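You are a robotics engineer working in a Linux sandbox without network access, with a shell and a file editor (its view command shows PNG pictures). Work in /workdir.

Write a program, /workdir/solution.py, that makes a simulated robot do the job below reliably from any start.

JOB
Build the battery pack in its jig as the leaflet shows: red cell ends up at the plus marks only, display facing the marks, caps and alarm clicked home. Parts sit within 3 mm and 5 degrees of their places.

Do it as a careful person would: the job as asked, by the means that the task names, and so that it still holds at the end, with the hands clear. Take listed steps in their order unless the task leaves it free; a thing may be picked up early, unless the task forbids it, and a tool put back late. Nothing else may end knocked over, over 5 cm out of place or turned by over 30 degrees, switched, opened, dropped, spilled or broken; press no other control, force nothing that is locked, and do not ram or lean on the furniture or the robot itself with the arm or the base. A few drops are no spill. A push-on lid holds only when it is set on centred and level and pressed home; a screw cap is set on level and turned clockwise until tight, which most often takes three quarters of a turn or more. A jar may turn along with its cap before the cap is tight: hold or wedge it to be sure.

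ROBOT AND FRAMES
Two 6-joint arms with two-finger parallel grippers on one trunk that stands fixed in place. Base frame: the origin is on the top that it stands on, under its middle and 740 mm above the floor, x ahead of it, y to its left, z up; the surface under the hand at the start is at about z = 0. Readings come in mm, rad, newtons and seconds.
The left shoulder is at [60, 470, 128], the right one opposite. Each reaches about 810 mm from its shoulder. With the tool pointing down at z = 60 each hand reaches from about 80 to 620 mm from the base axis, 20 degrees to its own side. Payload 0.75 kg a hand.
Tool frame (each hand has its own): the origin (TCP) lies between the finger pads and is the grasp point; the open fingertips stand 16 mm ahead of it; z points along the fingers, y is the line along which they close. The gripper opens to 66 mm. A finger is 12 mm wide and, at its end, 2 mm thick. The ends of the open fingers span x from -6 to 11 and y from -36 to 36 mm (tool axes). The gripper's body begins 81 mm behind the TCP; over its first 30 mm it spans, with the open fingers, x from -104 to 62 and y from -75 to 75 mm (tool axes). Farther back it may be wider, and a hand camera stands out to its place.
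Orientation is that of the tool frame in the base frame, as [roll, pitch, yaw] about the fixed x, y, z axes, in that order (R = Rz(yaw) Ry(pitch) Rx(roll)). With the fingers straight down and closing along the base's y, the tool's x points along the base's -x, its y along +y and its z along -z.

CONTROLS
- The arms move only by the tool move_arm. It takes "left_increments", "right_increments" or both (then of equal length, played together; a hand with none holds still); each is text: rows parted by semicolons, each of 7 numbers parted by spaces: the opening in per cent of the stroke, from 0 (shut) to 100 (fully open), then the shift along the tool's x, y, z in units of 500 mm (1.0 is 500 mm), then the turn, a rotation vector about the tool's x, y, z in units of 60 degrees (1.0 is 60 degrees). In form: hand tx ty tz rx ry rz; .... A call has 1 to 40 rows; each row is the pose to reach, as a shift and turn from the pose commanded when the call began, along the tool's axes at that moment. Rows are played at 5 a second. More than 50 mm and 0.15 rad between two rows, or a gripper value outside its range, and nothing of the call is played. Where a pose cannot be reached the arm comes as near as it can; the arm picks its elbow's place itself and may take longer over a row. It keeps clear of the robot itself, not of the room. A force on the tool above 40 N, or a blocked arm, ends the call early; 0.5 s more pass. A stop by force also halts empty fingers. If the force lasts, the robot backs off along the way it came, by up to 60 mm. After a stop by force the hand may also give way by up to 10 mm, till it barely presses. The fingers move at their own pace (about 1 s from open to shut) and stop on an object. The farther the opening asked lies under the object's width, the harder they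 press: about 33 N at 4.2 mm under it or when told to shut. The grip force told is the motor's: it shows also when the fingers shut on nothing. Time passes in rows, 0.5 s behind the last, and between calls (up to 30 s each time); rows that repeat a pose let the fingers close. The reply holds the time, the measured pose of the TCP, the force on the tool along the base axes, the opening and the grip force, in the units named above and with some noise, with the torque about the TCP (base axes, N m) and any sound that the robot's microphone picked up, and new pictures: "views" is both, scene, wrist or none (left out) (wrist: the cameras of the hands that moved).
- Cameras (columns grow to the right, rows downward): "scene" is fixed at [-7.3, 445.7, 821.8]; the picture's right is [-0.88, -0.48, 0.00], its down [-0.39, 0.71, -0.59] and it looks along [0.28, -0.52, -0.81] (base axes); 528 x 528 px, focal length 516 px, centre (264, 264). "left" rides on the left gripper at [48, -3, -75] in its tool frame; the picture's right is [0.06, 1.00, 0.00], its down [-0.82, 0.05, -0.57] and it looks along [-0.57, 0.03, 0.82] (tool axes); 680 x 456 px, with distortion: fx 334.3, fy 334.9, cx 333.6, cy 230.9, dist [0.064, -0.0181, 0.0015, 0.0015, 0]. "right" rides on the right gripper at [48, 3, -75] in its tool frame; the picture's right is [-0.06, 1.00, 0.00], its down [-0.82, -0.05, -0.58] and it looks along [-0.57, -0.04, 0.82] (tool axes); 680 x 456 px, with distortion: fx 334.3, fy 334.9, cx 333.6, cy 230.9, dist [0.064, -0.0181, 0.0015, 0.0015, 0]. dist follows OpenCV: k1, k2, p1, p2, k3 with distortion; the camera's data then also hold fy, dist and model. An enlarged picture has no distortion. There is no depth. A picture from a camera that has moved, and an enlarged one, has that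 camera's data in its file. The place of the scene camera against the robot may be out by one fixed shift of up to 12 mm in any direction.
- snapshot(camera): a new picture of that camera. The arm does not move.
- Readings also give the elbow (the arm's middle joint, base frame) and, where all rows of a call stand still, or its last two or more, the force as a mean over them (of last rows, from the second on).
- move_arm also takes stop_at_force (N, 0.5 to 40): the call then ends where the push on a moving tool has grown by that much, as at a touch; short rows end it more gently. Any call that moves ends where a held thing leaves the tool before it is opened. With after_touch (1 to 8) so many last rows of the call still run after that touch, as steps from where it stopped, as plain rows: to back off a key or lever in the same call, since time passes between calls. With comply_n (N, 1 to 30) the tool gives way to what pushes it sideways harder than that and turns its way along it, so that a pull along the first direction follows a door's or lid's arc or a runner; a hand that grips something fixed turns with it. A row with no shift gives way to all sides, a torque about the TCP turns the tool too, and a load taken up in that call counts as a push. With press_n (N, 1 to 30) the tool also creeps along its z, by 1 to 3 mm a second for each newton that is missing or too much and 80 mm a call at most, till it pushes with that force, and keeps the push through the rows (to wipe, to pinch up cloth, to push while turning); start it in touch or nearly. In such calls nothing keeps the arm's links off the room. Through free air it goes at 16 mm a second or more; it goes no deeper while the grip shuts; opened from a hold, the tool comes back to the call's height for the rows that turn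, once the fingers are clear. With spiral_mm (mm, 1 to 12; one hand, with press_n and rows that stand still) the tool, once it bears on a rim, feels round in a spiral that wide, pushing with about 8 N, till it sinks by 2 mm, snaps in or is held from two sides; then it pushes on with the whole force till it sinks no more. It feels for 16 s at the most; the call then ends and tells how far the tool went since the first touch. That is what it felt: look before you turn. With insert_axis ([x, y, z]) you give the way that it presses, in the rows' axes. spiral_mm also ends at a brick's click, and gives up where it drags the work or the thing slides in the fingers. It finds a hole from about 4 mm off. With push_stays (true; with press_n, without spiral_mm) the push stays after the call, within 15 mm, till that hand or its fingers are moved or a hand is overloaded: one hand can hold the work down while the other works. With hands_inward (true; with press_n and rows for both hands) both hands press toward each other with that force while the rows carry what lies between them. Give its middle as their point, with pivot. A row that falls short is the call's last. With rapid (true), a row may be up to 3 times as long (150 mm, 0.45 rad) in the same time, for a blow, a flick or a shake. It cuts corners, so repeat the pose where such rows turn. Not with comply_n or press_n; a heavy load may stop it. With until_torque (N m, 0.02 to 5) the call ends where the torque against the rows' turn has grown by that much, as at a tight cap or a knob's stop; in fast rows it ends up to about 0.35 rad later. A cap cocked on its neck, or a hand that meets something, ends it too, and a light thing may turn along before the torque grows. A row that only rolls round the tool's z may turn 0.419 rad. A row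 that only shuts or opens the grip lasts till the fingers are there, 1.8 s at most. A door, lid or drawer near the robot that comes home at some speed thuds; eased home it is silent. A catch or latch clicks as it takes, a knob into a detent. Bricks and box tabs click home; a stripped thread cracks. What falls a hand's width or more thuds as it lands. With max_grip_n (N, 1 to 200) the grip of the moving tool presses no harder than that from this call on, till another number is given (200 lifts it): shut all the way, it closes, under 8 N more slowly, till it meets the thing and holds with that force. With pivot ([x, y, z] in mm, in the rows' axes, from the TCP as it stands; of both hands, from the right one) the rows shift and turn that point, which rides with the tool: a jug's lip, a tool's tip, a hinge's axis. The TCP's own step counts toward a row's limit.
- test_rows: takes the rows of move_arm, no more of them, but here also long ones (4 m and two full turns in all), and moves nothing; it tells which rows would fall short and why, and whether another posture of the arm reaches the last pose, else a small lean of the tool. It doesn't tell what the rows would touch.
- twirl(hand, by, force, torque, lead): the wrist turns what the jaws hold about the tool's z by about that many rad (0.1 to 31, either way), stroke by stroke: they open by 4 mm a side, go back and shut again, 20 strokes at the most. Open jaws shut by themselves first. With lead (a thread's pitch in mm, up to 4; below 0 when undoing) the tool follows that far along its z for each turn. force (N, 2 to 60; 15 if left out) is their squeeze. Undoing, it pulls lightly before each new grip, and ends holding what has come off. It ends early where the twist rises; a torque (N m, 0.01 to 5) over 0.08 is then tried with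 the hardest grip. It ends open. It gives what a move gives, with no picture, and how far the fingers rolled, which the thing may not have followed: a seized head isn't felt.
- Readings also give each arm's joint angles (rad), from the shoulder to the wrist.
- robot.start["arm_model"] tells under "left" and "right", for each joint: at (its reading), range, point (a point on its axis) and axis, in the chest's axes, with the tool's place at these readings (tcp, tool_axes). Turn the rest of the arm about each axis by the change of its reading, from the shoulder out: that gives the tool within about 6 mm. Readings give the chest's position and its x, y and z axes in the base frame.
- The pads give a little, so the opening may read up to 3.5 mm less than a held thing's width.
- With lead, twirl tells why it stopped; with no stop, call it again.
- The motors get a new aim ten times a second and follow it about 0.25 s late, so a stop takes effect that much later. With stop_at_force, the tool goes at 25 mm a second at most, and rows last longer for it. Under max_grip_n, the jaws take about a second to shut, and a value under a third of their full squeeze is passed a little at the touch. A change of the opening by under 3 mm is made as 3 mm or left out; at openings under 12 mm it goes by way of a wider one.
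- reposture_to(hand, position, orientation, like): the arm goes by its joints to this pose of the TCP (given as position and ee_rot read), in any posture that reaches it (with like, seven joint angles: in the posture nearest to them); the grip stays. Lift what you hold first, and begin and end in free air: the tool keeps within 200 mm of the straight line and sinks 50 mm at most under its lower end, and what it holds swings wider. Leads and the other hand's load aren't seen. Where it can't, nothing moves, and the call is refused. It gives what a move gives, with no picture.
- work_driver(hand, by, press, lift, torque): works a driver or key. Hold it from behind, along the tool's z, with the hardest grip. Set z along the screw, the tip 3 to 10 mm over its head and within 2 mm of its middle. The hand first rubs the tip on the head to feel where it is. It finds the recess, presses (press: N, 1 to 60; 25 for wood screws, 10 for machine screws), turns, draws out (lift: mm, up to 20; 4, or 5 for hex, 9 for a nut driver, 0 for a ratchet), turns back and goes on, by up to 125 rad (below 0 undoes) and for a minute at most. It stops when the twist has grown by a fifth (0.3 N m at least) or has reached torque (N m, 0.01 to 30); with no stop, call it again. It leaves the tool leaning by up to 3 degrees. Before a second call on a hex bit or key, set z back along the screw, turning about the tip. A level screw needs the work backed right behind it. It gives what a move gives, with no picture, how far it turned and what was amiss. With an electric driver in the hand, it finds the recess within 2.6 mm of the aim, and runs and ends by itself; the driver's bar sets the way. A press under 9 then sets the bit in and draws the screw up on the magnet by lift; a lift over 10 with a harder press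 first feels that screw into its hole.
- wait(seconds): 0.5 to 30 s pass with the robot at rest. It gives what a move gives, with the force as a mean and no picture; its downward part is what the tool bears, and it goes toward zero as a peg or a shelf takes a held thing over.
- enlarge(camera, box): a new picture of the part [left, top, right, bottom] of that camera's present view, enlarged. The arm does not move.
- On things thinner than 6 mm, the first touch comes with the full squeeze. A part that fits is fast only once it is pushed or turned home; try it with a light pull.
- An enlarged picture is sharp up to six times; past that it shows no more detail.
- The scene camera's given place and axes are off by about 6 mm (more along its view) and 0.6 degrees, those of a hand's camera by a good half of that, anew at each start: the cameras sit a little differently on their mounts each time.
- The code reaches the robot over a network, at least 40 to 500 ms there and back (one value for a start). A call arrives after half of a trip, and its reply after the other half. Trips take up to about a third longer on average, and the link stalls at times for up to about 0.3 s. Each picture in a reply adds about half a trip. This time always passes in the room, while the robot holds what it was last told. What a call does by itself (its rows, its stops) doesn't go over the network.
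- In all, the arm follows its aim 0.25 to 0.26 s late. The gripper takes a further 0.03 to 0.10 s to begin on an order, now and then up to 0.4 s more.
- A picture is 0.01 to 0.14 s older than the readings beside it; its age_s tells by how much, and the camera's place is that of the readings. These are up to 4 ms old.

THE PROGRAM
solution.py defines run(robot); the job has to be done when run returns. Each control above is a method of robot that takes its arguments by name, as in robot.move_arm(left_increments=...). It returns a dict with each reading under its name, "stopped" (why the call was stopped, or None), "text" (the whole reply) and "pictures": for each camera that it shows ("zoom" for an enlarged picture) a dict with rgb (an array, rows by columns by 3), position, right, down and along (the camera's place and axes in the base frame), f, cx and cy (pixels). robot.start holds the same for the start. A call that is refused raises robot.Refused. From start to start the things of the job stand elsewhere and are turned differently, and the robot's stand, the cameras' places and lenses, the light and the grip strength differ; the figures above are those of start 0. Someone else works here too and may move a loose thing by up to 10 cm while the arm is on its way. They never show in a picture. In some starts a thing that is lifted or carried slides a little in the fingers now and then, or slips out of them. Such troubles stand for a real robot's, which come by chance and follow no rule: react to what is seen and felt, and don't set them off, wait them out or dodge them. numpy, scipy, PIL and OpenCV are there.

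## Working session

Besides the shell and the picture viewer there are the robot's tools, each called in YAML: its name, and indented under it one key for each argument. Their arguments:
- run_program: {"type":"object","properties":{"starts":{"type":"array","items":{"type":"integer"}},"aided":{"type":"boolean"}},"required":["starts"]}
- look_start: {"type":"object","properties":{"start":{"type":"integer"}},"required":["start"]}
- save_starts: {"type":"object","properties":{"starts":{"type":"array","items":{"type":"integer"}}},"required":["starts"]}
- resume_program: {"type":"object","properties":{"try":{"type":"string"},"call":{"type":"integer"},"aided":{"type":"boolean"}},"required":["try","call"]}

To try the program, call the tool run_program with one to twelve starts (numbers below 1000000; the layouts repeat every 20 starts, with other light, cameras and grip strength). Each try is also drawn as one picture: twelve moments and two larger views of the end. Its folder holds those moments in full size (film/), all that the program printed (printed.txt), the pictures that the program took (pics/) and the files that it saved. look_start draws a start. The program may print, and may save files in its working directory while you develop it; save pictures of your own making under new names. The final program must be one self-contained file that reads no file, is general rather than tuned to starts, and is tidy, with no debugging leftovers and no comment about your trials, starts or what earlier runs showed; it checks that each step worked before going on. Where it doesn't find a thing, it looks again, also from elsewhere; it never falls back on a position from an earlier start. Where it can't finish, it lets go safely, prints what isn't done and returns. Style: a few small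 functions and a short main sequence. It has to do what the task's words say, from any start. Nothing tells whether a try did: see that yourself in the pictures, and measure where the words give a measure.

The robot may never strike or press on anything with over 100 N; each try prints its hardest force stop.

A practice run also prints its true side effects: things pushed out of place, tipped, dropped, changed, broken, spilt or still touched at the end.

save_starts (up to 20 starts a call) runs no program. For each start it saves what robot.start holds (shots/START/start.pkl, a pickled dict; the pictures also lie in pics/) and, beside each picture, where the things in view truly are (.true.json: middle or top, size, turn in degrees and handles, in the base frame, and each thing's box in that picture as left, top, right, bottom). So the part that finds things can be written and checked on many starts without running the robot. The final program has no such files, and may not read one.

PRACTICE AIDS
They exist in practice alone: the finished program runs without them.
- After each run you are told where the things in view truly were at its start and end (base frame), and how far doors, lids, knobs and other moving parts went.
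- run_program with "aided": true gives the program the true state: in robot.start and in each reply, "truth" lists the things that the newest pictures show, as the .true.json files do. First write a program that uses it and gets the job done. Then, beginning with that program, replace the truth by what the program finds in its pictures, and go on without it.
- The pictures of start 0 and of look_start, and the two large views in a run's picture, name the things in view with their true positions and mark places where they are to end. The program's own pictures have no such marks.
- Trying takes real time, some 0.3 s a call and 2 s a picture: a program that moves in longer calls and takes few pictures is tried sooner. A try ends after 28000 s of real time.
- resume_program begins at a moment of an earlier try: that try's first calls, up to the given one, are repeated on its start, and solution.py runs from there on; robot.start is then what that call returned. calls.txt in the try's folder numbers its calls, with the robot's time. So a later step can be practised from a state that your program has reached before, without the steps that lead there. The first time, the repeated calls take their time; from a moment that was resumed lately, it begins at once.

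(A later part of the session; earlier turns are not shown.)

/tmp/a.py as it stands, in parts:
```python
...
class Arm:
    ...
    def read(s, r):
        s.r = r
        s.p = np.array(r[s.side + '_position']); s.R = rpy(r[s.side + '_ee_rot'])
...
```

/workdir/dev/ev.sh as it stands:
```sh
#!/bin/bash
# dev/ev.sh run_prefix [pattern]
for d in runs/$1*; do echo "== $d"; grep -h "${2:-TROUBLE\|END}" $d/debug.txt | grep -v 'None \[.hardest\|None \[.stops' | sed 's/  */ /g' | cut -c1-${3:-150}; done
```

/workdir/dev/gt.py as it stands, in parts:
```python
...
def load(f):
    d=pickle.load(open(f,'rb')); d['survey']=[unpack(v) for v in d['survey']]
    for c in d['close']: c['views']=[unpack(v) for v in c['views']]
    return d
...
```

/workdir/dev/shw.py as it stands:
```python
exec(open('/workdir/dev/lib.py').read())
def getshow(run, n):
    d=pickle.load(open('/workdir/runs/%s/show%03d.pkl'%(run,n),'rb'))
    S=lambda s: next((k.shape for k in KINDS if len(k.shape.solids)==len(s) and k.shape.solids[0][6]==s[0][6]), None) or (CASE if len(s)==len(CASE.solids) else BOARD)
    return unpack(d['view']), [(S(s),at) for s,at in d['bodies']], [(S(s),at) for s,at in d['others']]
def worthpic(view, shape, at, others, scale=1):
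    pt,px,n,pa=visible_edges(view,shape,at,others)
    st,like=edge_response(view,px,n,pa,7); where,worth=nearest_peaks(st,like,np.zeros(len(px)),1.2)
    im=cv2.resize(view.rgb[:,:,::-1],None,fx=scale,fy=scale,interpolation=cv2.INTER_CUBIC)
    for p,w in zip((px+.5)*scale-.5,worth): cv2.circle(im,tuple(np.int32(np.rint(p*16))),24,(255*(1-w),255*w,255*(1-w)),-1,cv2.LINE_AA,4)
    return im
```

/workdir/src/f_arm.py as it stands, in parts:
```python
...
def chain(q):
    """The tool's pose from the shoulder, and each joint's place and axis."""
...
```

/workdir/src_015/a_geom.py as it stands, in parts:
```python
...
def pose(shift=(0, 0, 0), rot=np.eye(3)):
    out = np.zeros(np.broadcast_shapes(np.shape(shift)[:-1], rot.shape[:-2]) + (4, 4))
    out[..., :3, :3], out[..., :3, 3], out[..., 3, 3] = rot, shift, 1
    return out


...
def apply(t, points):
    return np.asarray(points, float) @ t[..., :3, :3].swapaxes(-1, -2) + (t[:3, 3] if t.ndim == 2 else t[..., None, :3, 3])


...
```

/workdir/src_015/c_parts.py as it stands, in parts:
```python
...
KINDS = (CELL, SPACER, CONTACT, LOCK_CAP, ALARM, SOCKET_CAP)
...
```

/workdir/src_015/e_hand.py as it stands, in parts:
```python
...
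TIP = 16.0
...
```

```bash
cd /workdir && dev/ev.sh 016 'looks' 80 | awk '/==/{print; next}{printf "%s ", $0; if(++n%4==0) print ""}' | sed 's/looks//g'
```

```text
== runs/016_start101
  [0.35 0.15] [0.37 0.38]   [0.46 0.18] [0.47 0.29]   [0.29 0.18] [0.3 0.26]   [0.29 0.06] [0.32 0.19] 
  [0.26 0.13] [0.28 0.22]   [0.22 0.02] [0.25 0.13]   [0.26 0.21] [0.26 0.29]   [-0.08 -0.32] [0.3 0.34] 
  [0.43 0.4 ] [0.43 0.43]   [0.35 0.33] [0.36 0.36]   [0.44 0.37] [0.51 0.49]   [0.22 0.12] [0.39 0.29] 
  [0.35 0.36] [0.39 0.42]   [0. 0.] [0. 0.] == runs/016_start104
  [0.35 0.12] [0.4 0.37]   [0.4 0.12] [0.41 0.24] 
  [0.31 0.19] [0.31 0.26]   [0.33 0.1 ] [0.33 0.2 ]   [0.29 0.16] [0.29 0.22]   [0.33 0.23] [0.37 0.34] 
  [0.26 0.16] [0.31 0.29]   [0.25 0.2 ] [0.25 0.23]   [0.25 0.17] [0.32 0.3 ]   [0.25 0.17] [0.32 0.27] 
== runs/016_start107
  [0.14 0.05] [0.16 0.11]   [0.41 0.17] [0.42 0.24]   [0.12 0.01] [0.14 0.08]   [0.31 0.1 ] [0.31 0.14] 
  [0.21 0.08] [0.23 0.16]   [ 0.13 -0.05] [0.21 0.11]   [0.17 0.1 ] [0.18 0.13]   [-0.11 -0.27] [0.3 0.31] 
  [0.25 0.2 ] [0.28 0.28]   [0.19 0.2 ] [0.32 0.33]   [0. 0.] [0. 0.]   [0. 0.] [0. 0.] 
== runs/016_start108
  [0.21 0.1 ] [0.21 0.23]   [0.18 0.11] [0.18 0.13]   [0.29 0.15] [0.31 0.27]   [0.32 0.08] [0.33 0.19] 
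  [0.3 0.13] [0.34 0.28]   [0.14 0.05] [0.15 0.08]   [0.19 0.15] [0.2 0.25]   [-0.14 -0.32] [0.31 0.33] 
  [-0.12 -0.3 ] [0.33 0.33]   [0.43 0.41] [0.44 0.43]   [0.43 0.39] [0.43 0.42]   [0.45 0.34] [0.49 0.47] 
  [0.17 0.1 ] [0.31 0.22]   [0. 0.] [0. 0.] == runs/016_start109
  [0.25 0.1 ] [0.26 0.18]   [ 0.16 -0.03] [0.28 0.16] 
  [0.34 0.22] [0.36 0.29]   [0.33 0.09] [0.34 0.19]   [0.28 0.11] [0.29 0.19]   [0.28 0.07] [0.28 0.12] 
  [0.17 0.12] [0.19 0.16]   [-0.18 -0.42] [0.44 0.42]   [0.25 0.26] [0.36 0.37]   [0.38 0.36] [0.38 0.39] 
  [0.48 0.39] [0.52 0.52]   [0.41 0.3 ] [0.46 0.44] == runs/016_start110
  [0.26 0.16] [0.26 0.22]   [0.37 0.14] [0.37 0.21] 
  [0.34 0.19] [0.35 0.26]   [0.33 0.1 ] [0.33 0.17]   [0.23 0.07] [0.23 0.16]   [0.23 0. ] [0.24 0.12] 
  [0.21 0.14] [0.21 0.23]   [ 0.03 -0.23] [0.32 0.46]   [0.44 0.41] [0.46 0.45]   [0. 0.] [0. 0.] 
  [0. 0.] [0. 0.]   [0.36 0.34] [0.49 0.46]   [0.22 0.16] [0.33 0.25]   [0. 0.] [0. 0.] 
== runs/016_start112
  [ 0.07 -0.01] [0.08 0.06]   [0.37 0.14] [0.4 0.27]   [0.1 0. ] [0.12 0.08]   [0.4 0.13] [0.4 0.23] 
  [0.34 0.17] [0.34 0.28]   [0.34 0.08] [0.34 0.19]   [0.17 0.13] [0.19 0.15]   [0.26 0.07] [0.28 0.23] 
  [0.27 0.25] [0.31 0.32]   [0.44 0.41] [0.45 0.44]   [0. 0.] [0. 0.]   [0.3 0.33] [0.37 0.39] 
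  [0. 0.] [0. 0.] == runs/016_start113
  [0.38 0.24] [0.39 0.34]   [0.34 0.14] [0.34 0.19]   [0.28 0.16] [0.29 0.24] 
  [0.28 0.09] [0.29 0.16]   [0.28 0.13] [0.31 0.24]   [ 0.07 -0.04] [0.22 0.16]   [0.1 0.07] [0.13 0.12] 
  [-0.11 -0.33] [0.29 0.41]   [-0.1 -0.34] [0.28 0.39]   [0.13 0.13] [0.35 0.36]   [0.31 0.35] [0.35 0.38] 
```

```bash
cd /workdir && grep -v "step \[" runs/016_start113/debug.txt | awk '/MOVE contact/{p=1} /TROUBLE/{c++} p&&c<4' | grep -v "sight\|^spacer\|^alarm\|^socket" | cut -c1-150 | head -70
```

```text
MOVE contact board [ 424.3  -135.27   23.07] right cost 11.3 True t 789.3 tilts 7 0 width 9.4 cpu 103
  refit share 0.58 [-1.51 -0.99  3.69 -2.42 -5.58 -1.39] wide 4
  [show 29]
  looks [-0.11 -0.33] [0.29 0.41]
  gripped 0.0 of 9.4 [ 1.72  1.74  1.46 -0.62  0.23 -0.1 ]
TROUBLE the fingers missed the contact board
contact board [ 420.93 -136.26   26.75] total 0.43 quality 0.61
lock cap [ 186.18 -188.13    8.42] total 0.61 quality 0.77
lock cap [ 282.35 -364.54   27.76] total 0.14 quality 0.74
contact board [ 423.35 -135.07   23.77] total 0.42 quality 0.68
MOVE contact board [ 423.35 -135.07   23.77] right cost 9.7 True t 932.3 tilts 6 0 width 9.4 cpu 121
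  refit share 0.61 [-0.8  -0.85  3.15 -4.03 -4.   -2.07] wide 4
  [show 30]
  looks [-0.1  -0.34] [0.28 0.39]
  gripped 8.0 of 9.4 [-0.11 -0.13 -0.39  0.2   0.01 -0.12]
  refit share 0.78 [-0.11 -0.58 -0.2   0.69 -0.08 -0.  ] wide 1
  [show 31]
  aim share 0.00 [-0.  0.  0.]
  [show 32]
  left 0.2 False
  refit share 0.65 [ 0.99 -0.17 -0.37 -0.05 -0.17 -0.01] wide 1
  [show 33]
  seated [281.33 -23.82  91.78] off [ 0.99 -0.17 -0.37]
lock cap [ 185.99 -188.51    9.12] total 0.56 quality 0.87
   merits [0.54 0.52 0.32 0.21]
   merits [0.5  0.5  0.49 0.16]
  [show 34]
  way up [ 187.84 -188.11    6.72] [ 1.    0.02 -0.06] merit 0.50
   merits [0.54 0.53 0.3  0.29]
   merits [0.56 0.55 0.36 0.19]
  [show 35]
  way up [ 184.36 -188.14    8.86] [-1.   -0.02  0.06] merit 0.56
MOVE lock cap [ 184.36 -188.14    8.86] right cost 8.0 True t 1052.7 tilts 37 50 width 16.0 cpu 137
  refit share 0.63 [ 2.68  0.24  0.1  -0.    0.14 -0.08] wide 1
  [show 36]
  looks [0.13 0.13] [0.35 0.36]
  gripped 14.7 of 16.0 [-2.36  0.45 -0.89 -0.16 -0.42 -0.49]
  refit share 0.76 [-0.61 -0.11 -0.17  0.34  0.46 -0.45] wide 1
  [show 37]
  aim share 0.42 [ 0.44 -0.1   0.  ]
  [show 38]
  left 0.1 False
  pressed, left -0.1 False
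  [show 39]
  refit share 0.80 [-0.07  0.19  0.07 -0.15  0.08  0.24] wide 1
  [show 40]
  aim share 0.54 [-0.65  0.07 -0.  ]
  [show 41]
  left 0.7 False
  pressed, left 0.3 False
  [show 42]
  refit share 0.76 [ 0.02 -0.17 -0.12 -0.21  0.09  0.2 ] wide 1
  [show 43]
  aim share 0.61 [-0.66 -0.15  0.  ]
  [show 44]
  left 0.8 False
  pressed, left 0.4 False
  [show 45]
  refit share 0.67 [-0.08  0.1   0.37 -0.12  0.01  0.17] wide 1
  [show 46]
  aim share 0.57 [-0.67 -0.17  0.  ]
  [show 47]
  left 0.3 False
  TEXT 1298.5 stopped in row 2 (right hand): the force on the tool passed its limit at 40 N (the readings are from after the stop); the commanded pose
TROUBLE the right arm was stopped (stopped in row 2 (right hand): the force on the tool passed its limit at 40 N (the readings are from after the stop
  refit share 0.77 [ 0.88 -0.52 -0.79 -0.04  0.06 -0.09] wide 1
  [show 48]
lock cap [ 119.1  -185.35    6.56] total 0.62 quality 0.84
lock cap [ 283.06 -362.55   27.82] total 0.14 quality 0.72
lock cap [ 120.59 -184.08    5.83] total 0.54 quality 0.79
```

```bash
cd /workdir && grep -v "step \[" runs/016_start109/debug.txt | awk '/MOVE alarm/{p=1} /TROUBLE/{c++} p&&c<2' | grep -v "^spacer\|^socket" | cut -c1-150 | head -70
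```

```text
MOVE alarm [ 324.79 -263.42   14.63] right cost 31.8 False t 1179.0 tilts 10 10 width 38.0 cpu 146
  sight right share 0.69 [ 0.15 -0.13 -0.5  -0.1  -0.06  0.05] [0.48 0.42 0.21 0.11 0.13 0.06]
  refit share 0.67 [-0.45 -0.13  0.36 -0.01  1.09  0.14] wide 1
  [show 47]
  looks [0.48 0.39] [0.52 0.52]
  gripped 36.7 of 38.0 [ 0.35 -0.67  0.89  0.22  0.35 -0.15]
  sight right share 0.82 [-0.32 -0.22 -0.   -0.06  0.37  0.15] [0.48 0.61 0.63 0.18 0.14 0.11]
  refit share 0.65 [ 0.21 -1.92  0.28  0.32 -0.79 -0.05] wide 1
  [show 48]
  sight right share 0.75 [-1.12 -1.72 -0.52 -0.07  0.36 -0.04] [0.63 0.66 0.44 0.08 0.11 0.09]
  sight right share 0.89 [ 0.27  0.69  0.56 -0.15 -0.    0.04] [0.97 0.78 0.89 0.21 0.19 0.15]
alarm [ 127.15 -191.09    6.14] total 0.60 quality 0.76
   merits [0.64 0.48 0.47 0.38]
   merits [0.62 0.62 0.43 0.42]
  [show 49]
  way up [ 129.91 -189.02    5.72] [ 0.7  -0.71 -0.01] merit 0.62
  sight right share 0.77 [ 1.42  0.55 -1.12 -0.1   0.21  0.16] [0.53 0.57 0.44 0.18 0.09 0.14]
   merits [0.64 0.48 0.45 0.35]
   merits [0.64 0.49 0.45 0.32]
  [show 50]
  way up [ 131.08 -189.56    6.43] [ 0.71 -0.71 -0.01] merit 0.64
MOVE alarm [ 131.08 -189.56    6.43] right cost 20.5 False t 1302.3 tilts 40 50 width 38.0 cpu 161
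  sight right share 0.91 [ 0.63  0.54 -0.42 -0.03  0.11  0.05] [0.84 0.89 0.96 0.21 0.2  0.09]
  refit share 0.63 [-1.64 -0.38 -0.04 -0.44 -0.37  0.  ] wide 1
  [show 51]
  looks [0.41 0.3 ] [0.46 0.44]
  gripped 36.7 of 38.0 [ 1.17  0.13  0.51  0.   -0.01 -0.11]
  sight right share 0.75 [-0.56  1.31 -0.19  0.19  0.31 -0.03] [0.59 0.59 0.34 0.13 0.1  0.06]
  refit share 0.67 [-0.87  0.03 -0.19  0.34 -0.89 -0.2 ] wide 1
  [show 52]
  sight right share 0.76 [-0.68 -1.75 -0.55 -0.06  0.29 -0.07] [0.64 0.67 0.44 0.08 0.11 0.09]
  sight right share 0.66 [0.31 1.8  1.06 0.12 0.08 0.03] [0.76 0.49 0.73 0.09 0.12 0.07]
alarm [ 134.89 -189.67   20.54] total 0.10 quality 0.21
alarm [ 118.65 -404.54   16.06] total 0.06 quality 0.56
   merits [0.17 0.13 0.12 0.11]
   merits [0.16 0.15 0.12 0.12]
  [show 53]
  way up [ 118.39 -408.02   19.35] [ 0.71 -0.7   0.02] merit 0.16
TROUBLE the alarm cannot be made out
  sight left share 0.65 [ 0.01 -0.63  0.01 -0.08  0.   -0.01] [0.52 0.69 0.36 0.13 0.07 0.06]
  sight left share 0.75 [ 0.76  0.38 -0.02  0.11 -0.08 -0.19] [0.62 0.67 0.46 0.11 0.11 0.09]
  sight left share 0.67 [ 0.01 -0.15 -0.1  -0.13 -0.04  0.  ] [0.62 0.69 0.45 0.14 0.09 0.06]
  sight left share 0.71 [ 0.13 -0.09 -0.32  0.02 -0.06 -0.02] [0.71 0.7  0.45 0.11 0.11 0.09]
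  sight left share 0.69 [ 0.6  -0.53  0.36 -0.09 -0.05 -0.02] [0.73 0.77 0.49 0.13 0.13 0.11]
  sight right share 0.67 [ 0.03  0.03 -0.43 -0.01 -0.02  0.01] [0.52 0.65 0.4  0.12 0.07 0.05]
  sight right share 0.73 [ 1.08 -0.25 -1.44 -0.    0.07 -0.04] [0.6  0.63 0.48 0.1  0.1  0.08]
  sight right share 0.65 [0.84 0.98 0.43 0.04 0.14 0.19] [0.68 0.73 0.43 0.13 0.09 0.06]
  sight right share 0.75 [ 0.18  0.08 -1.1   0.14  0.06  0.1 ] [0.78 0.72 0.53 0.11 0.12 0.08]
  sight right share 0.64 [-0.11  0.85  0.22 -0.06 -0.03  0.16] [0.67 0.75 0.39 0.13 0.11 0.08]
alarm [510.53 117.81  35.16] total 0.22 quality 0.81
  sight left share 0.86 [-1.26  0.1   1.99  0.04  0.07 -0.02] [0.86 0.73 0.93 0.14 0.11 0.09]
  sight left share 0.92 [-0.1   0.12  0.06  0.03 -0.04  0.05] [0.71 0.66 0.95 0.16 0.15 0.11]
alarm [548.71 163.21  38.24] total 0.30 quality 0.79
   merits [0.34 0.23 0.21 0.17]
   merits [0.32 0.3  0.23 0.18]
  [show 54]
  way up [546.49 166.5   36.46] [ 0.45 -0.86 -0.24] merit 0.32
  sight left share 0.92 [-0.21 -0.05 -0.11  0.01  0.04 -0.03] [0.74 0.98 0.93 0.23 0.11 0.16]
   merits [0.4  0.23 0.22 0.22]
   merits [0.17 0.16 0.16 0.06]
  [show 55]
  way up [541.24 166.35  32.67] [ 0.1  -0.3   0.95] merit 0.17
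```

```bash
cd /workdir && cat dev/mont.py; cat > dev/m.py <<'E'
"""python dev/m.py cols width run n n n run n n ... -> /tmp/m.png"""
import sys, cv2, numpy as np, os
cols, w = int(sys.argv[1]), int(sys.argv[2]); ims=[]
for a in sys.argv[3:]:
    if a.isdigit() or os.path.isfile(a):
        im=cv2.imread(a if os.path.isfile(a) else '/workdir/runs/%s/show%03d.jpg'%(run,int(a)))
        ims.append(cv2.resize(im,(w,int(w*im.shape[0]/im.shape[1])),interpolation=cv2.INTER_AREA))
    else: run=a
h=max(i.shape[0] for i in ims); ims=[np.pad(i,((0,h-i.shape[0]),(0,0),(0,0))) for i in ims]
while len(ims)%cols: ims.append(0*ims[0])
cv2.imwrite('/tmp/m.png',np.vstack([np.hstack(ims[i:i+cols]) for i in range(0,len(ims),cols)]))
E
python dev/m.py 3 480 016_start113 29 30 31 34 35 36 37 39 48
```

```text
import sys,cv2,numpy as np
def mont(files,cols=2,out='pics/t.png',rot=False,scale=1):
    g=[cv2.imread(f) if isinstance(f,str) else f for f in files]
    if rot: g=[np.ascontiguousarray(i[::-1,::-1]) for i in g]
    if scale!=1: g=[cv2.resize(i,None,fx=scale,fy=scale,interpolation=cv2.INTER_AREA if scale<1 else cv2.INTER_CUBIC) for i in g]
    H=max(i.shape[0] for i in g);W=max(i.shape[1] for i in g)
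    g=[cv2.copyMakeBorder(i,0,H-i.shape[0],0,W-i.shape[1],cv2.BORDER_CONSTANT) for i in g]
    while len(g)%cols: g.append(np.zeros_like(g[0]))
    cv2.imwrite(out,np.vstack([np.hstack(g[k:k+cols]) for k in range(0,len(g),cols)]))
if __name__=='__main__':
    a=sys.argv[1:]; o={}
    while a[0].startswith('-'):
        k=a.pop(0)
        if k=='-r': o['rot']=True
        if k=='-c': o['cols']=int(a.pop(0))
        if k=='-s': o['scale']=float(a.pop(0))
        if k=='-o': o['out']=a.pop(0)
    mont(a,**o)
```

View /tmp/m.png

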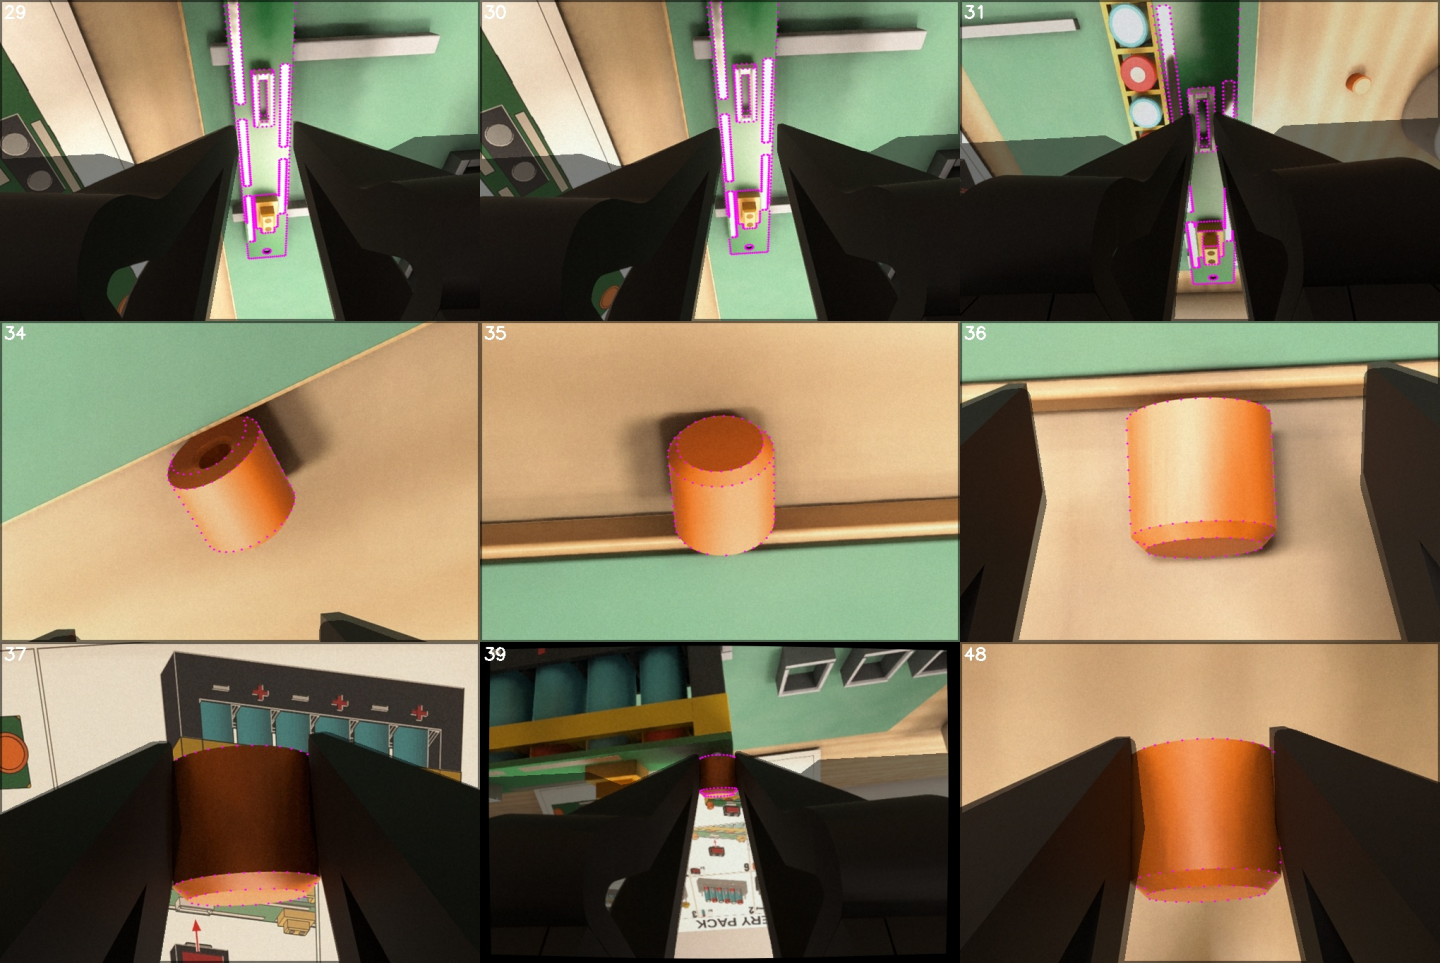

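```bash
cd /workdir && awk '/show 36/{p=1} /show 39/{p=0} p' runs/016_start113/debug.txt | sed 's/  */ /g' | cut -c1-110 | awk '{a[NR]=$0} END{for(i=1;i<=NR;i++) if (i<24 || i>NR-36) print a[i]}'; awk '/show 47/{p=1} /show 48/{p=0} p' runs/016_start113/debug.txt | sed 's/  */ /g' | cut -c1-110 | grep -B12 "TEXT" | head -14
```

```text
 [show 36]
 looks [0.13 0.13] [0.35 0.36]
 step [ 1.03 -0.59 28.63] [-0.07 -0.56 -0.08] [-1.3 -2.4 4.5] 
 step [ 0.73 1.3 26.56] [ 0.05 -0.29 0.39] [-1.2 0.1 3.3] 
 step [ 1.21 1.29 23.8 ] [ 0.05 -0.2 0.2 ] [-0.6 1.9 4.6] 
 step [ 1.06 -0.18 19.1 ] [ 0.03 -0.24 -0.07] [-0.5 1.7 5.4] 
 step [-0.62 -0.33 13.26] [ 0.12 -0.29 0.06] [-0.8 0.9 5.2] 
 step [-0.66 0.38 9.08] [-0.05 -0.32 0.18] [-0.9 0.6 4.4] 
 step [-0.09 0.42 6.55] [ 0.13 -0.35 0.19] [-1.2 2.9 5.4] 
 step [0.63 0.21 4.2 ] [-0.04 -0.38 0.26] [-1.3 0.7 4.8] 
 step [ 0.65 -0.2 3.32] [ 0.13 -0.38 0.05] [-1.1 1.8 5.4] 
 step [0.51 0.02 1.44] [ 0.04 -0.22 0.03] [-0.6 -0.5 3.4] 
 step [ 0.47 -0.18 0.05] [-0.13 -0.12 0.05] [ 0.7 -0.8 3.6] 
 gripped 14.7 of 16.0 [-2.36 0.45 -0.89 -0.16 -0.42 -0.49]
 step [ 0.88 2.14 -40.04] [ 0.03 -0.36 0.06] [ 0.1 0.4 -7.9] 
 step [ 0.95 2.52 -34.56] [ 0.43 -0.32 0.13] [ 1. 3.8 -7.5] 
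 step [ -0.65 1.09 -29.6 ] [ 0.54 -0.28 -0.02] [ 1.4 5. -7.6] 
 step [ -0.72 -0.45 -23.46] [ 0.41 -0.34 0.09] [ 0.4 2.8 -7.6] 
 step [ -0.99 -1.34 -16.96] [ 0.21 -0.17 0.26] [ 0.4 -0.8 -8.8] 
 step [ -0.72 -0.83 -11.86] [ 0.13 -0.24 0.46] [-0.6 1.1 -8.7] 
 step [-0.57 1.05 -7.58] [-0.01 -0.02 0.29] [ 0.1 1.2 -7.4] 
 step [ 0.35 0.04 -2.61] [0.04 0.02 0.19] [-0.2 1. -8. ] 
 sight right share 0.81 [-1.06 -0.43 -0.03 -0.19 0.1 0.1 ] [0.2 0.27 0.29 0.06 0.05 0.03]
 [show 37]
 aim share 0.42 [ 0.44 -0.1 0. ]
 [show 38]
 step [-0.47 -0.08 32.02] [-0.43 0.19 -0.04] [ 0.7 16.4 -1.4] 
 step [-0.47 0.08 31.52] [-0.08 0.19 -0.12] [ 0.5 15.5 0.1] 
 step [-0.38 0.32 29.53] [ 0.23 0.18 -0.27] [ 0.2 12.5 2.1] 
 step [-0.68 0.56 27.04] [ 0.54 0.17 -0.31] [0.1 8.5 2.9] 
 step [ 0.17 0.39 22.26] [ 0.74 0.26 -0.08] [1.1 7.3 2.4] 
 step [ 0.32 -0.25 18.28] [0.59 0.37 0.24] [-0.2 6.2 2.5] 
 step [ 0.3 -0.67 16.98] [0.65 0.37 0.08] [0.4 7.7 2.8] 
 step [ 0.8 -0.62 16.9 ] [0.57 0.14 0.1 ] [ 0. -5. 2.3] 
 step [ 0.87 -0.68 14. ] [ 0.49 0.14 -0.11] [-0.5 -5.4 2.3] 
 step [ 0.95 -0.72 12.02] [ 0.32 0.14 -0.06] [ -1.5 -10.2 2.2] 
 step [ 0.14 -0.25 10.43] [ 0.17 0.15 -0.06] [ -0.8 -13.2 0.6] 
 step [ 0.14 -0.15 10.43] [ 0.17 0.15 -0.06] [ -1.3 -13. -0.1] 
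 step [-0.77 -0.08 8.84] [ 0.16 0.15 -0.19] [ -1.3 -11.8 1.2] 
 step [-0.76 0.06 8.84] [ 0.3 0.15 -0.13] [-1.5 -5.7 2.4] 
 step [-0.56 0.28 8.05] [ 0.47 0.14 -0.26] [-0.5 -2.1 3.8] 
 step [-0.56 0.27 7.85] [ 0.4 0.14 -0.23] [-0.2 -2.8 2.2] 
 step [-0.61 0.56 7.06] [ 0.43 0.03 -0.2 ] [-0.4 -4.2 3.2] 
 step [-0.56 0.41 4.17] [-0.19 0.04 -0.23] [ -1.7 -17.7 0.1] 
 step [-0.46 0.41 4.07] [-0.2 0.04 -0.29] [-1.6 -5.2 2.9] 
 step [-0.34 0.59 3.87] [-0.27 -0.01 -0.32] [-1.1 5.2 5.6] 
 step [-0.17 0.63 3.81] [-0.34 -0.42 -0.2 ] [-1.6 8.3 8.5] B
 step [-0.08 0.65 3.27] [-0.02 0.09 -0.32] [-0.8 6.3 11.8] 
 step [-0.11 0.66 3.27] [-0.02 0.15 -0.31] [-0.9 2.3 10.8] B
 step [-0.32 0.56 3.11] [ 0.5 0.94 -0.38] [-1.1 -2.1 15.4] B
 left 0.1 False
 step [-0.13 0.62 3.58] [ 0.3 0.02 -0.11] [-0.2 0.2 7.6] B
 step [-0.28 0.62 3.3 ] [ 0.33 -0.1 -0.08] [ 0.7 10.4 14.2] B
 step [-0.81 0.51 3.1 ] [ 0.59 1.16 -0.29] [ 1.3 -5.6 14.1] B
 step [-1.37 0.17 3.04] [ 1.05 2.01 -0.72] [ 1.7 0.4 20.7] B
 step [-1.77 -0.03 2.98] [ 1.61 2.96 -1.13] [ 3.3 6. 25.2] B
 step [-2.21 -0.42 2.93] [ 2.07 4.02 -1.38] [ 5.2 11.2 27.6] B
 step [-2.65 -0.72 2.98] [ 2.8 5.34 -1.78] [ 6.1 18.2 32.9] B
 pressed, left -0.1 False
 step [ 1.26 -0.49 3.71] [ 0.09 -0.74 0.24] [-0.4 -0.4 8. ] B
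 step [ 1.29 -0.31 3.42] [0.38 0.17 0.17] [ 1.6 9.4 12.4] B
 step [ 1.29 -0.4 3.31] [ 1.02 1.38 -0.5 ] [ 2.5 -1.6 16.1] B
 left 0.3 False
 step [ 1.63 -0.3 3.76] [-0.03 -0.45 -0.04] [ -0.7 -13. 5.5] 
 step [ 1.73 -0.25 3.66] [-0.18 -0.5 -0.21] [-0.2 -7.6 6.7] 
 step [ 1.63 -0.15 3.76] [-0.18 -0.5 -0.2 ] [-0.2 -4.3 8. ] B
 step [ 1.41 -0.24 3.45] [-0.11 -0.44 -0.23] [ 1.3 -3.8 12.2] B
 step [ 1.16 -0.39 3.33] [ 0.56 0.88 -0.73] [ 3. -0.5 16.7] B
 step [ 1.12 -0.66 3.34] [ 1.13 1.96 -1.03] [ 3.1 5.4 22.1] B
 step [ 0.72 -0.73 3.29] [ 1.48 2.69 -1.36] [ 4.6 -0.7 25.2] B
 step [ 0.2 -1.01 3.2 ] [ 1.99 3.93 -1.8 ] [ 6.5 7.9 29.4] B
 TEXT 1298.5 stopped in row 2 (right hand): the force on the tool passed its limit at 40 N (the readings are f
```

```bash
cd /workdir && for d in runs/016_*; do echo $d; grep -h -B3 -A1 "heard: snap" $d/debug.txt | grep step | sed 's/.*\] \[//' | tr -s ' ' | paste - - - - | cut -c1-170; done; grep -h gripped runs/016_*/debug.txt | sed 's/.*\[//;s/\]//' | python -c "
import sys,numpy as np
a=np.loadtxt(sys.stdin); print(len(a),'rms',np.sqrt((a**2).mean(0)).round(2),'max',np.abs(a).max(0), 'mean', a.mean(0).round(2))"
```

```text
runs/016_start101
2.9 6.4 5.7] 	4.5 7.1 8.2] B	2.3 3.3 9. ] B	 3.2 5.4 12.1] 
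1.9 2.4 8.8] B	-0.2 -1.7 8.2] B	-0.7 -2. 10.2] B	-4.4 -5.2 10.4] 
 0.3 -0.2 14.4] B	-3. -7.1 14.9] B	 2.8 4.1 20.8] B	-0.2 1.8 21.7] 
-1.2 -4.8 5. ] 	-1. -2.4 6.8] 	-1.9 -2.7 8. ] B	-0.3 -3.5 11.2] 
runs/016_start104
runs/016_start107
1.8 2.6 4.7] 	3.7 7.8 7.7] 	 5. 7.9 10.1] B	 3. 5.6 10.6] 
 0.4 -0.7 4.8] 	 1.2 -0.2 8.2] 	 0.6 0.6 10.5] B	 3. 2.4 13.5] 
 6.8 6.9 12.4] B	-3.5 -2.7 13.7] B	 0.6 1.9 16.7] 	-0.8 -5.9 6.5] 
-2.1 -4.4 6.7] 	-2.1 -9. 8.8] B	-1. 4.1 13.8] 	
runs/016_start108
 0.1 -0.1 4.6] 	-0.4 0.3 6.3] 	2.3 4.3 9.7] B	 3.3 4.7 11.3] 
 0.2 -0.9 6.2] 	 0.5 -2.3 9.3] B	 2.5 3. 11.5] B	-0.5 -1.8 12.7] 
 2.3 4.4 14.1] B	-0.3 1.1 15.8] B	-0.6 3. 17.2] B	 2.6 5.6 21.7] 
-0.1 5.1 5.8] 	0.1 2. 7. ] 	-0.7 0.5 8.3] B	-0.4 -8. 10.6] 
runs/016_start109
3.8 4.9 8.2] B	 0. -1. 7.9] B	 0. -3. 8.9] B	-4.9 -8.1 8. ] 
-1.3 -1.9 3.4] 	2.1 2.6 7.4] 	1.4 1.9 7.9] B	 2.9 5.4 13.3] 
runs/016_start110
2.6 4.8 6.2] 	2.9 3.2 7. ] 	3.1 3.1 9.5] B	 5.7 9. 12.6] 
0.6 0.5 5.8] 	 0.4 -1.4 6.4] 	 0.9 -1.7 9.1] B	 2.5 0.3 10.4] 
-1.1 -1. 13.1] B	-3.2 -6.2 11.5] B	-2. -4.3 15.3] B	 0.1 1.1 17.8] 
-1.4 -2.1 5.2] 	-1.9 -0.5 6.6] 	-1.9 -0.6 8.3] B	-2.8 -3.1 11.8] 
runs/016_start112
2.5 4. 3.7] 	4.3 8.2 7.7] B	 4.7 12.1 10.2] B	3.5 8.3 9.8] 
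-0.5 0.2 4.9] 	1.2 2.1 6.9] 	 1.2 1.4 10.5] B	0.9 2.2 7.9] 
0.8 0.3 9.1] B	-5. -3.7 12.3] B	-2. 0.9 16. ] 	 0.3 -0.1 7. ] 
2. 4.6 8.4] B	 1.2 2.4 12.2] B	 1.6 2.4 11. ] 	
runs/016_start113
 -1.3 -11.4 6. ] 	-1.1 -9.2 6.2] 	 -1.2 -15.9 7.6] B	-1.6 -4.4 12.2] 
95 rms [1.   0.95 0.74 0.27 0.29 0.26] max [2.68 3.08 2.57 0.7  0.88 0.78] mean [ 0.16  0.01 -0.1   0.02  0.08  0.01]
```

```bash
cd /workdir && cat > /tmp/rl.py <<'E'
exec(open('/workdir/dev/lib.py').read())
out=[]
for f in sorted(glob.glob('runs/016_*/calls.pkl')):
    C=pickle.load(open(f,'rb'))
    for i in range(3,len(C)):
        if C[i][0]==C[i-1][0]==C[i-2][0] and C[i-1][6]-C[i][6]>8 and np.allclose(C[i][2],C[i-1][2]):
            p=[chain(C[k][3])[0]@pose(TIP*Z) for k in (i-2,i-1,i)]
            out.append(np.r_[p[1][:3,3]-p[0][:3,3],p[2][:3,3]-p[1][:3,3],C[i-2][4][2], C[i-1][2]-C[i-2][2]])
a=np.array(out); print(len(a)); print('rms',np.sqrt((a**2).mean(0))); print('max',np.abs(a).max(0)); print(a[np.argsort(-np.abs(a[:,:3]).max(1))[:6]])
E
python /tmp/rl.py
```

```text
95
rms [0.66 0.77 0.52 0.41 0.37 0.32 3.56 0.18 0.53 0.43 0.31 0.34 0.31]
max [2.03 2.98 2.5  1.41 1.28 1.3  6.1  0.59 1.01 1.14 0.87 0.8  1.  ]
[[-0.3   2.98  0.43  0.1   0.1   0.1   3.4   0.21 -0.29 -0.52  0.64  0.42  0.18]
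 [ 0.6  -0.9   2.5  -0.04 -0.33  0.3   3.    0.11 -0.31 -0.79 -0.22  0.41 -0.01]
 [-0.55  2.23  2.   -0.56  1.28 -0.1  -0.5   0.11  0.08 -0.7   0.75  0.55 -0.07]
 [ 0.47 -2.13  0.2   0.9  -0.3   0.    4.4  -0.33 -0.42 -0.25 -0.36  0.45  0.23]
 [-2.03 -1.15 -0.02  0.29 -0.23  0.31  3.8  -0.59 -0.38 -0.45  0.21  0.35 -0.61]
 [-0.55  2.    0.73  0.1   0.4   0.1   3.6   0.55 -0.46 -0.3   0.29  0.06  0.37]]
```

```bash
cd /workdir && cat > /tmp/tr.py <<'E'
exec(open('/workdir/dev/shw.py').read())
NAME={len(k.shape.solids)*100+k.shape.solids[0][6]:(k,n) for k,n in zip(KINDS,['battery cell','cell spacer','contact board','lock cap','voltage alarm','socket cap'])}
rows=[]
for run in sorted(glob.glob('runs/016_*')):
    last=None
    for f in sorted(glob.glob(run+'/show*.pkl')):
        d=pickle.load(open(f,'rb'))
        if 'held' not in d: last=d; continue
        s=last['bodies'][0][0]; kind,name=NAME[len(s)*100+s[0][6]]
        mid=apply(d['held'],kind.middle)
        T=[t for t in d['truth'] if t['name']==name]; case=[t for t in d['truth'] if t['name']=='cell case']
        if not T or not case: continue
        at=d['bodies'][0][1]; corr=at@inv(d['first'])
        local=lambda board: apply(inv(board),mid)
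        tc=np.array(case[0]['centre'])*(1,1,0)
        tl=[np.array(t['centre'])-tc for t in T]; tl=min(tl,key=lambda v:norm(v-local(d['board'])))
        e0,e1=local(d['board'])-tl,local(corr@d['board'])-tl
        rows.append((kind.name,e0,e1,run[-3:],f[-7:-4]))
for k in KINDS:
    r=[x for x in rows if x[0]==k.name]
    for j in (1,2):
        a=np.array([x[j] for x in r]); print('%-14s'%k.name,len(r),'raw' if j==1 else 'aim','mean',a.mean(0),'sd',a.std(0),'max',np.abs(a-a.mean(0)).max(0))
E
python /tmp/tr.py; grep -h "aim share\|  left " runs/016_*/debug.txt | paste - - | awk '$3<0.3 || $(NF-1)>3' | sed 's/  */ /g'
```

```text
cell           47 raw mean [-0.13  0.23  0.26] sd [0.82 0.43 0.47] max [2.4  1.56 1.08]
cell           47 aim mean [-0.06  0.04  0.26] sd [0.85 0.54 0.47] max [2.3  1.33 1.08]
spacer         7 raw mean [ 0.12 -0.51  1.03] sd [0.83 1.23 0.53] max [1.43 1.95 1.11]
spacer         7 aim mean [-0.27 -0.24  1.03] sd [0.55 1.52 0.53] max [1.04 2.86 1.11]
contact board  8 raw mean [ 0.26 -0.95 -0.02] sd [1.43 0.48 0.36] max [2.08 0.86 0.56]
contact board  8 aim mean [ 0.21 -0.41 -0.02] sd [1.28 1.2  0.36] max [1.98 2.77 0.56]
lock cap       17 raw mean [ 0.42 -0.05  0.06] sd [0.73 0.79 0.78] max [1.59 1.76 1.33]
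lock cap       17 aim mean [ 0.22 -0.16  0.06] sd [0.7  0.95 0.78] max [1.82 2.08 1.33]
alarm          5 raw mean [0.01 0.26 0.46] sd [0.81 1.09 0.41] max [1.33 2.12 0.52]
alarm          5 aim mean [-0.2  -0.16  0.46] sd [0.88 0.3  0.41] max [1.69 0.39 0.52]
socket cap     5 raw mean [ 0.69 -0.19  1.04] sd [1.16 1.29 0.85] max [1.58 1.87 1.53]
socket cap     5 aim mean [-0.53 -0.75  1.04] sd [0.45 0.83 0.85] max [0.54 1.61 1.53]
 aim share 0.00 [0. 0. 0.]	 left -0.0 False
 aim share 0.23 [-0.33 0.93 0. ]	 left 0.5 True
 aim share 0.00 [0. 0. 0.]	 left -0.1 True
 aim share 0.00 [0. 0. 0.]	 left 11.3 False
 aim share 0.29 [ 0.94 -2.07 -0. ]	 left -0.0 False
 aim share 0.00 [ 0. -0. 0.]	 left 0.4 True
 aim share 0.00 [-0. -0. 0.]	 left -0.6 False
 aim share 0.21 [ 1.03 0.26 -0. ]	 left -0.6 True
 aim share 0.11 [ 0.91 -1.35 -0. ]	 left 0.5 True
 aim share 0.27 [0.87 0.49 0. ]	 left 1.2 False
 aim share 0.00 [0. 0. 0.]	 left 0.3 False
 aim share 0.14 [ 0.05 -0.15 -0. ]	 left -0.7 False
 aim share 0.00 [-0. 0. 0.]	 left 0.2 False
```

```bash
cd /workdir && ls runs/016_start109/pics | awk -F_ '{print $1}' | uniq | wc -l; grep -n "wrist\|enlarge\|snapshot" runs/016_start109/calls.txt | awk -F'[: ]+' '{printf "%s ", $0; print ""}' | cut -c1-70 | awk '$0 ~ /1(3[6-9]|4[0-6])[0-9]\./' | head -20; ls runs/016_start109/pics | grep png | sed -n 95,135p | tr '\n' ' '
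```

```text
175
1049:1049 1367.7 s enlarge 
1101:1101 1430.7 s enlarge 
1104:1104 1439.9 s snapshot 
1328_left.png 1331_left.png 1333_left.png 1337_right.png 1339_right.png 1342_right.png 1345_right.png 1347_right.png 1351_left.png 1355_left.png 1356_zoom.png 139_zoom.png 152_right.png 153_zoom.png 184_right.png 185_zoom.png 187_zoom.png 234_zoom.png 240_left.png 241_zoom.png 270_left.png 271_zoom.png 272_zoom.png 326_zoom.png 328_left.png 330_zoom.png 360_left.png 361_zoom.png 362_zoom.png 413_zoom.png 415_left.png 416_zoom.png 443_left.png 444_zoom.png 445_zoom.png 502_zoom.png 505_left.png 506_zoom.png 534_left.png 535_zoom.png 536_zoom.png 
```

```bash
cd /workdir && ls runs/016_start109/pics | grep png | sort -n | awk -F_ '$1>1040 && $1<1130' | tr '\n' ' '; python dev/m.py 3 480 016_start109 52 $(ls runs/016_start109/pics/*png | awk -F'[/_]' '$5>1090 && $5<1125 && $6!~/left/' | sort -t/ -k4 -n | head -8)
```

```text
1053_right.png 1056_right.png 1057_zoom.png 1059_right.png 1060_zoom.png 1064_right.png 1077_zoom.png 1104_right.png 1105_zoom.png 
```

View /tmp/m.png

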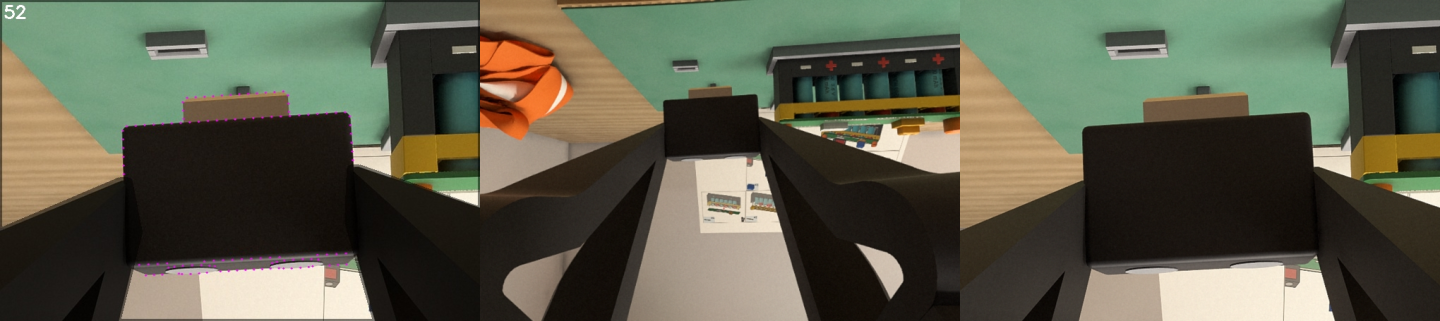

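```bash
cd /workdir && P=runs/016_start109/pics; ls $P | grep png | sort -n | awk -F_ '$1>1105 && $1<1190' | tr '\n' ' '; python dev/m.py 3 480 $(ls $P | grep png | sort -n | awk -F_ '$1>1105 && $1<1190' | grep -v left | head -9 | sed "s|^|$P/|")
```

```text
1154_right.png 1157_right.png 1158_zoom.png 1161_scene.png 1163_left.png 1166_left.png 1169_left.png 1172_left.png 1174_left.png 1178_right.png 1180_right.png 1183_right.png 1186_right.png 1188_right.png 
```

View /tmp/m.png

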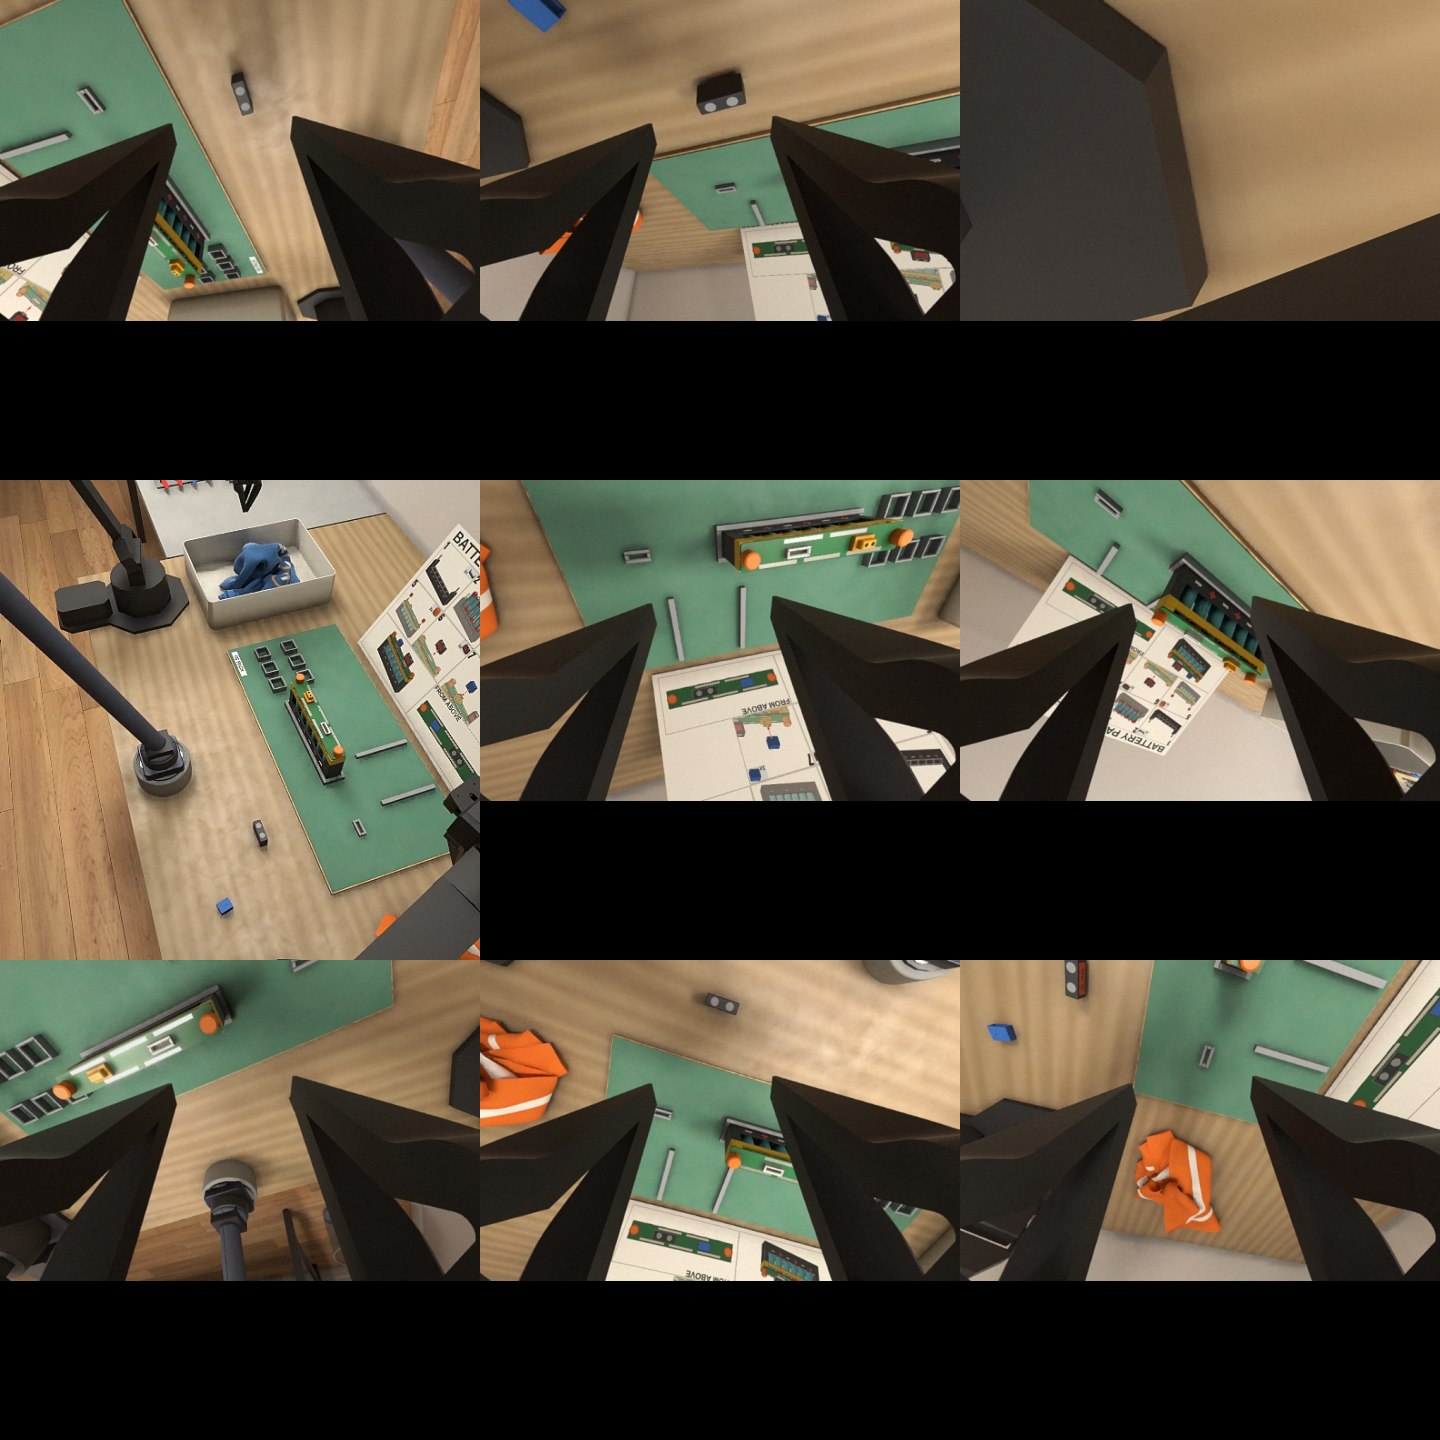

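```bash
cd /workdir && cat runs/016_start109/pics/1154_right.json | cut -c1-600; echo; ls runs/016_start109/pics | sort -n | head -8; sed -n '1148,1152p' runs/016_start109/calls.txt
```

```text
{"position": [108.2, -278.0, 263.1], "right": [-0.9488, 0.3123, -0.048], "down": [0.2217, 0.7661, 0.6033], "along": [0.2251, 0.5618, -0.7961], "f": 334.3, "cx": 333.6, "cy": 230.9, "fy": 334.9, "dist": [0.064, -0.0181, 0.0015, 0.0015, 0], "model": "radial", "age_s": 0.038}

000_left.json
000_left.png
000_right.json
000_right.png
000_scene.json
000_scene.png
001_scene.json
001_scene.png
1148 1569.2 s move_arm
1149 1570.6 s move_arm
1150 1571.4 s move_arm
1151 1576.2 s move_arm
1152 1579.6 s move_arm
```

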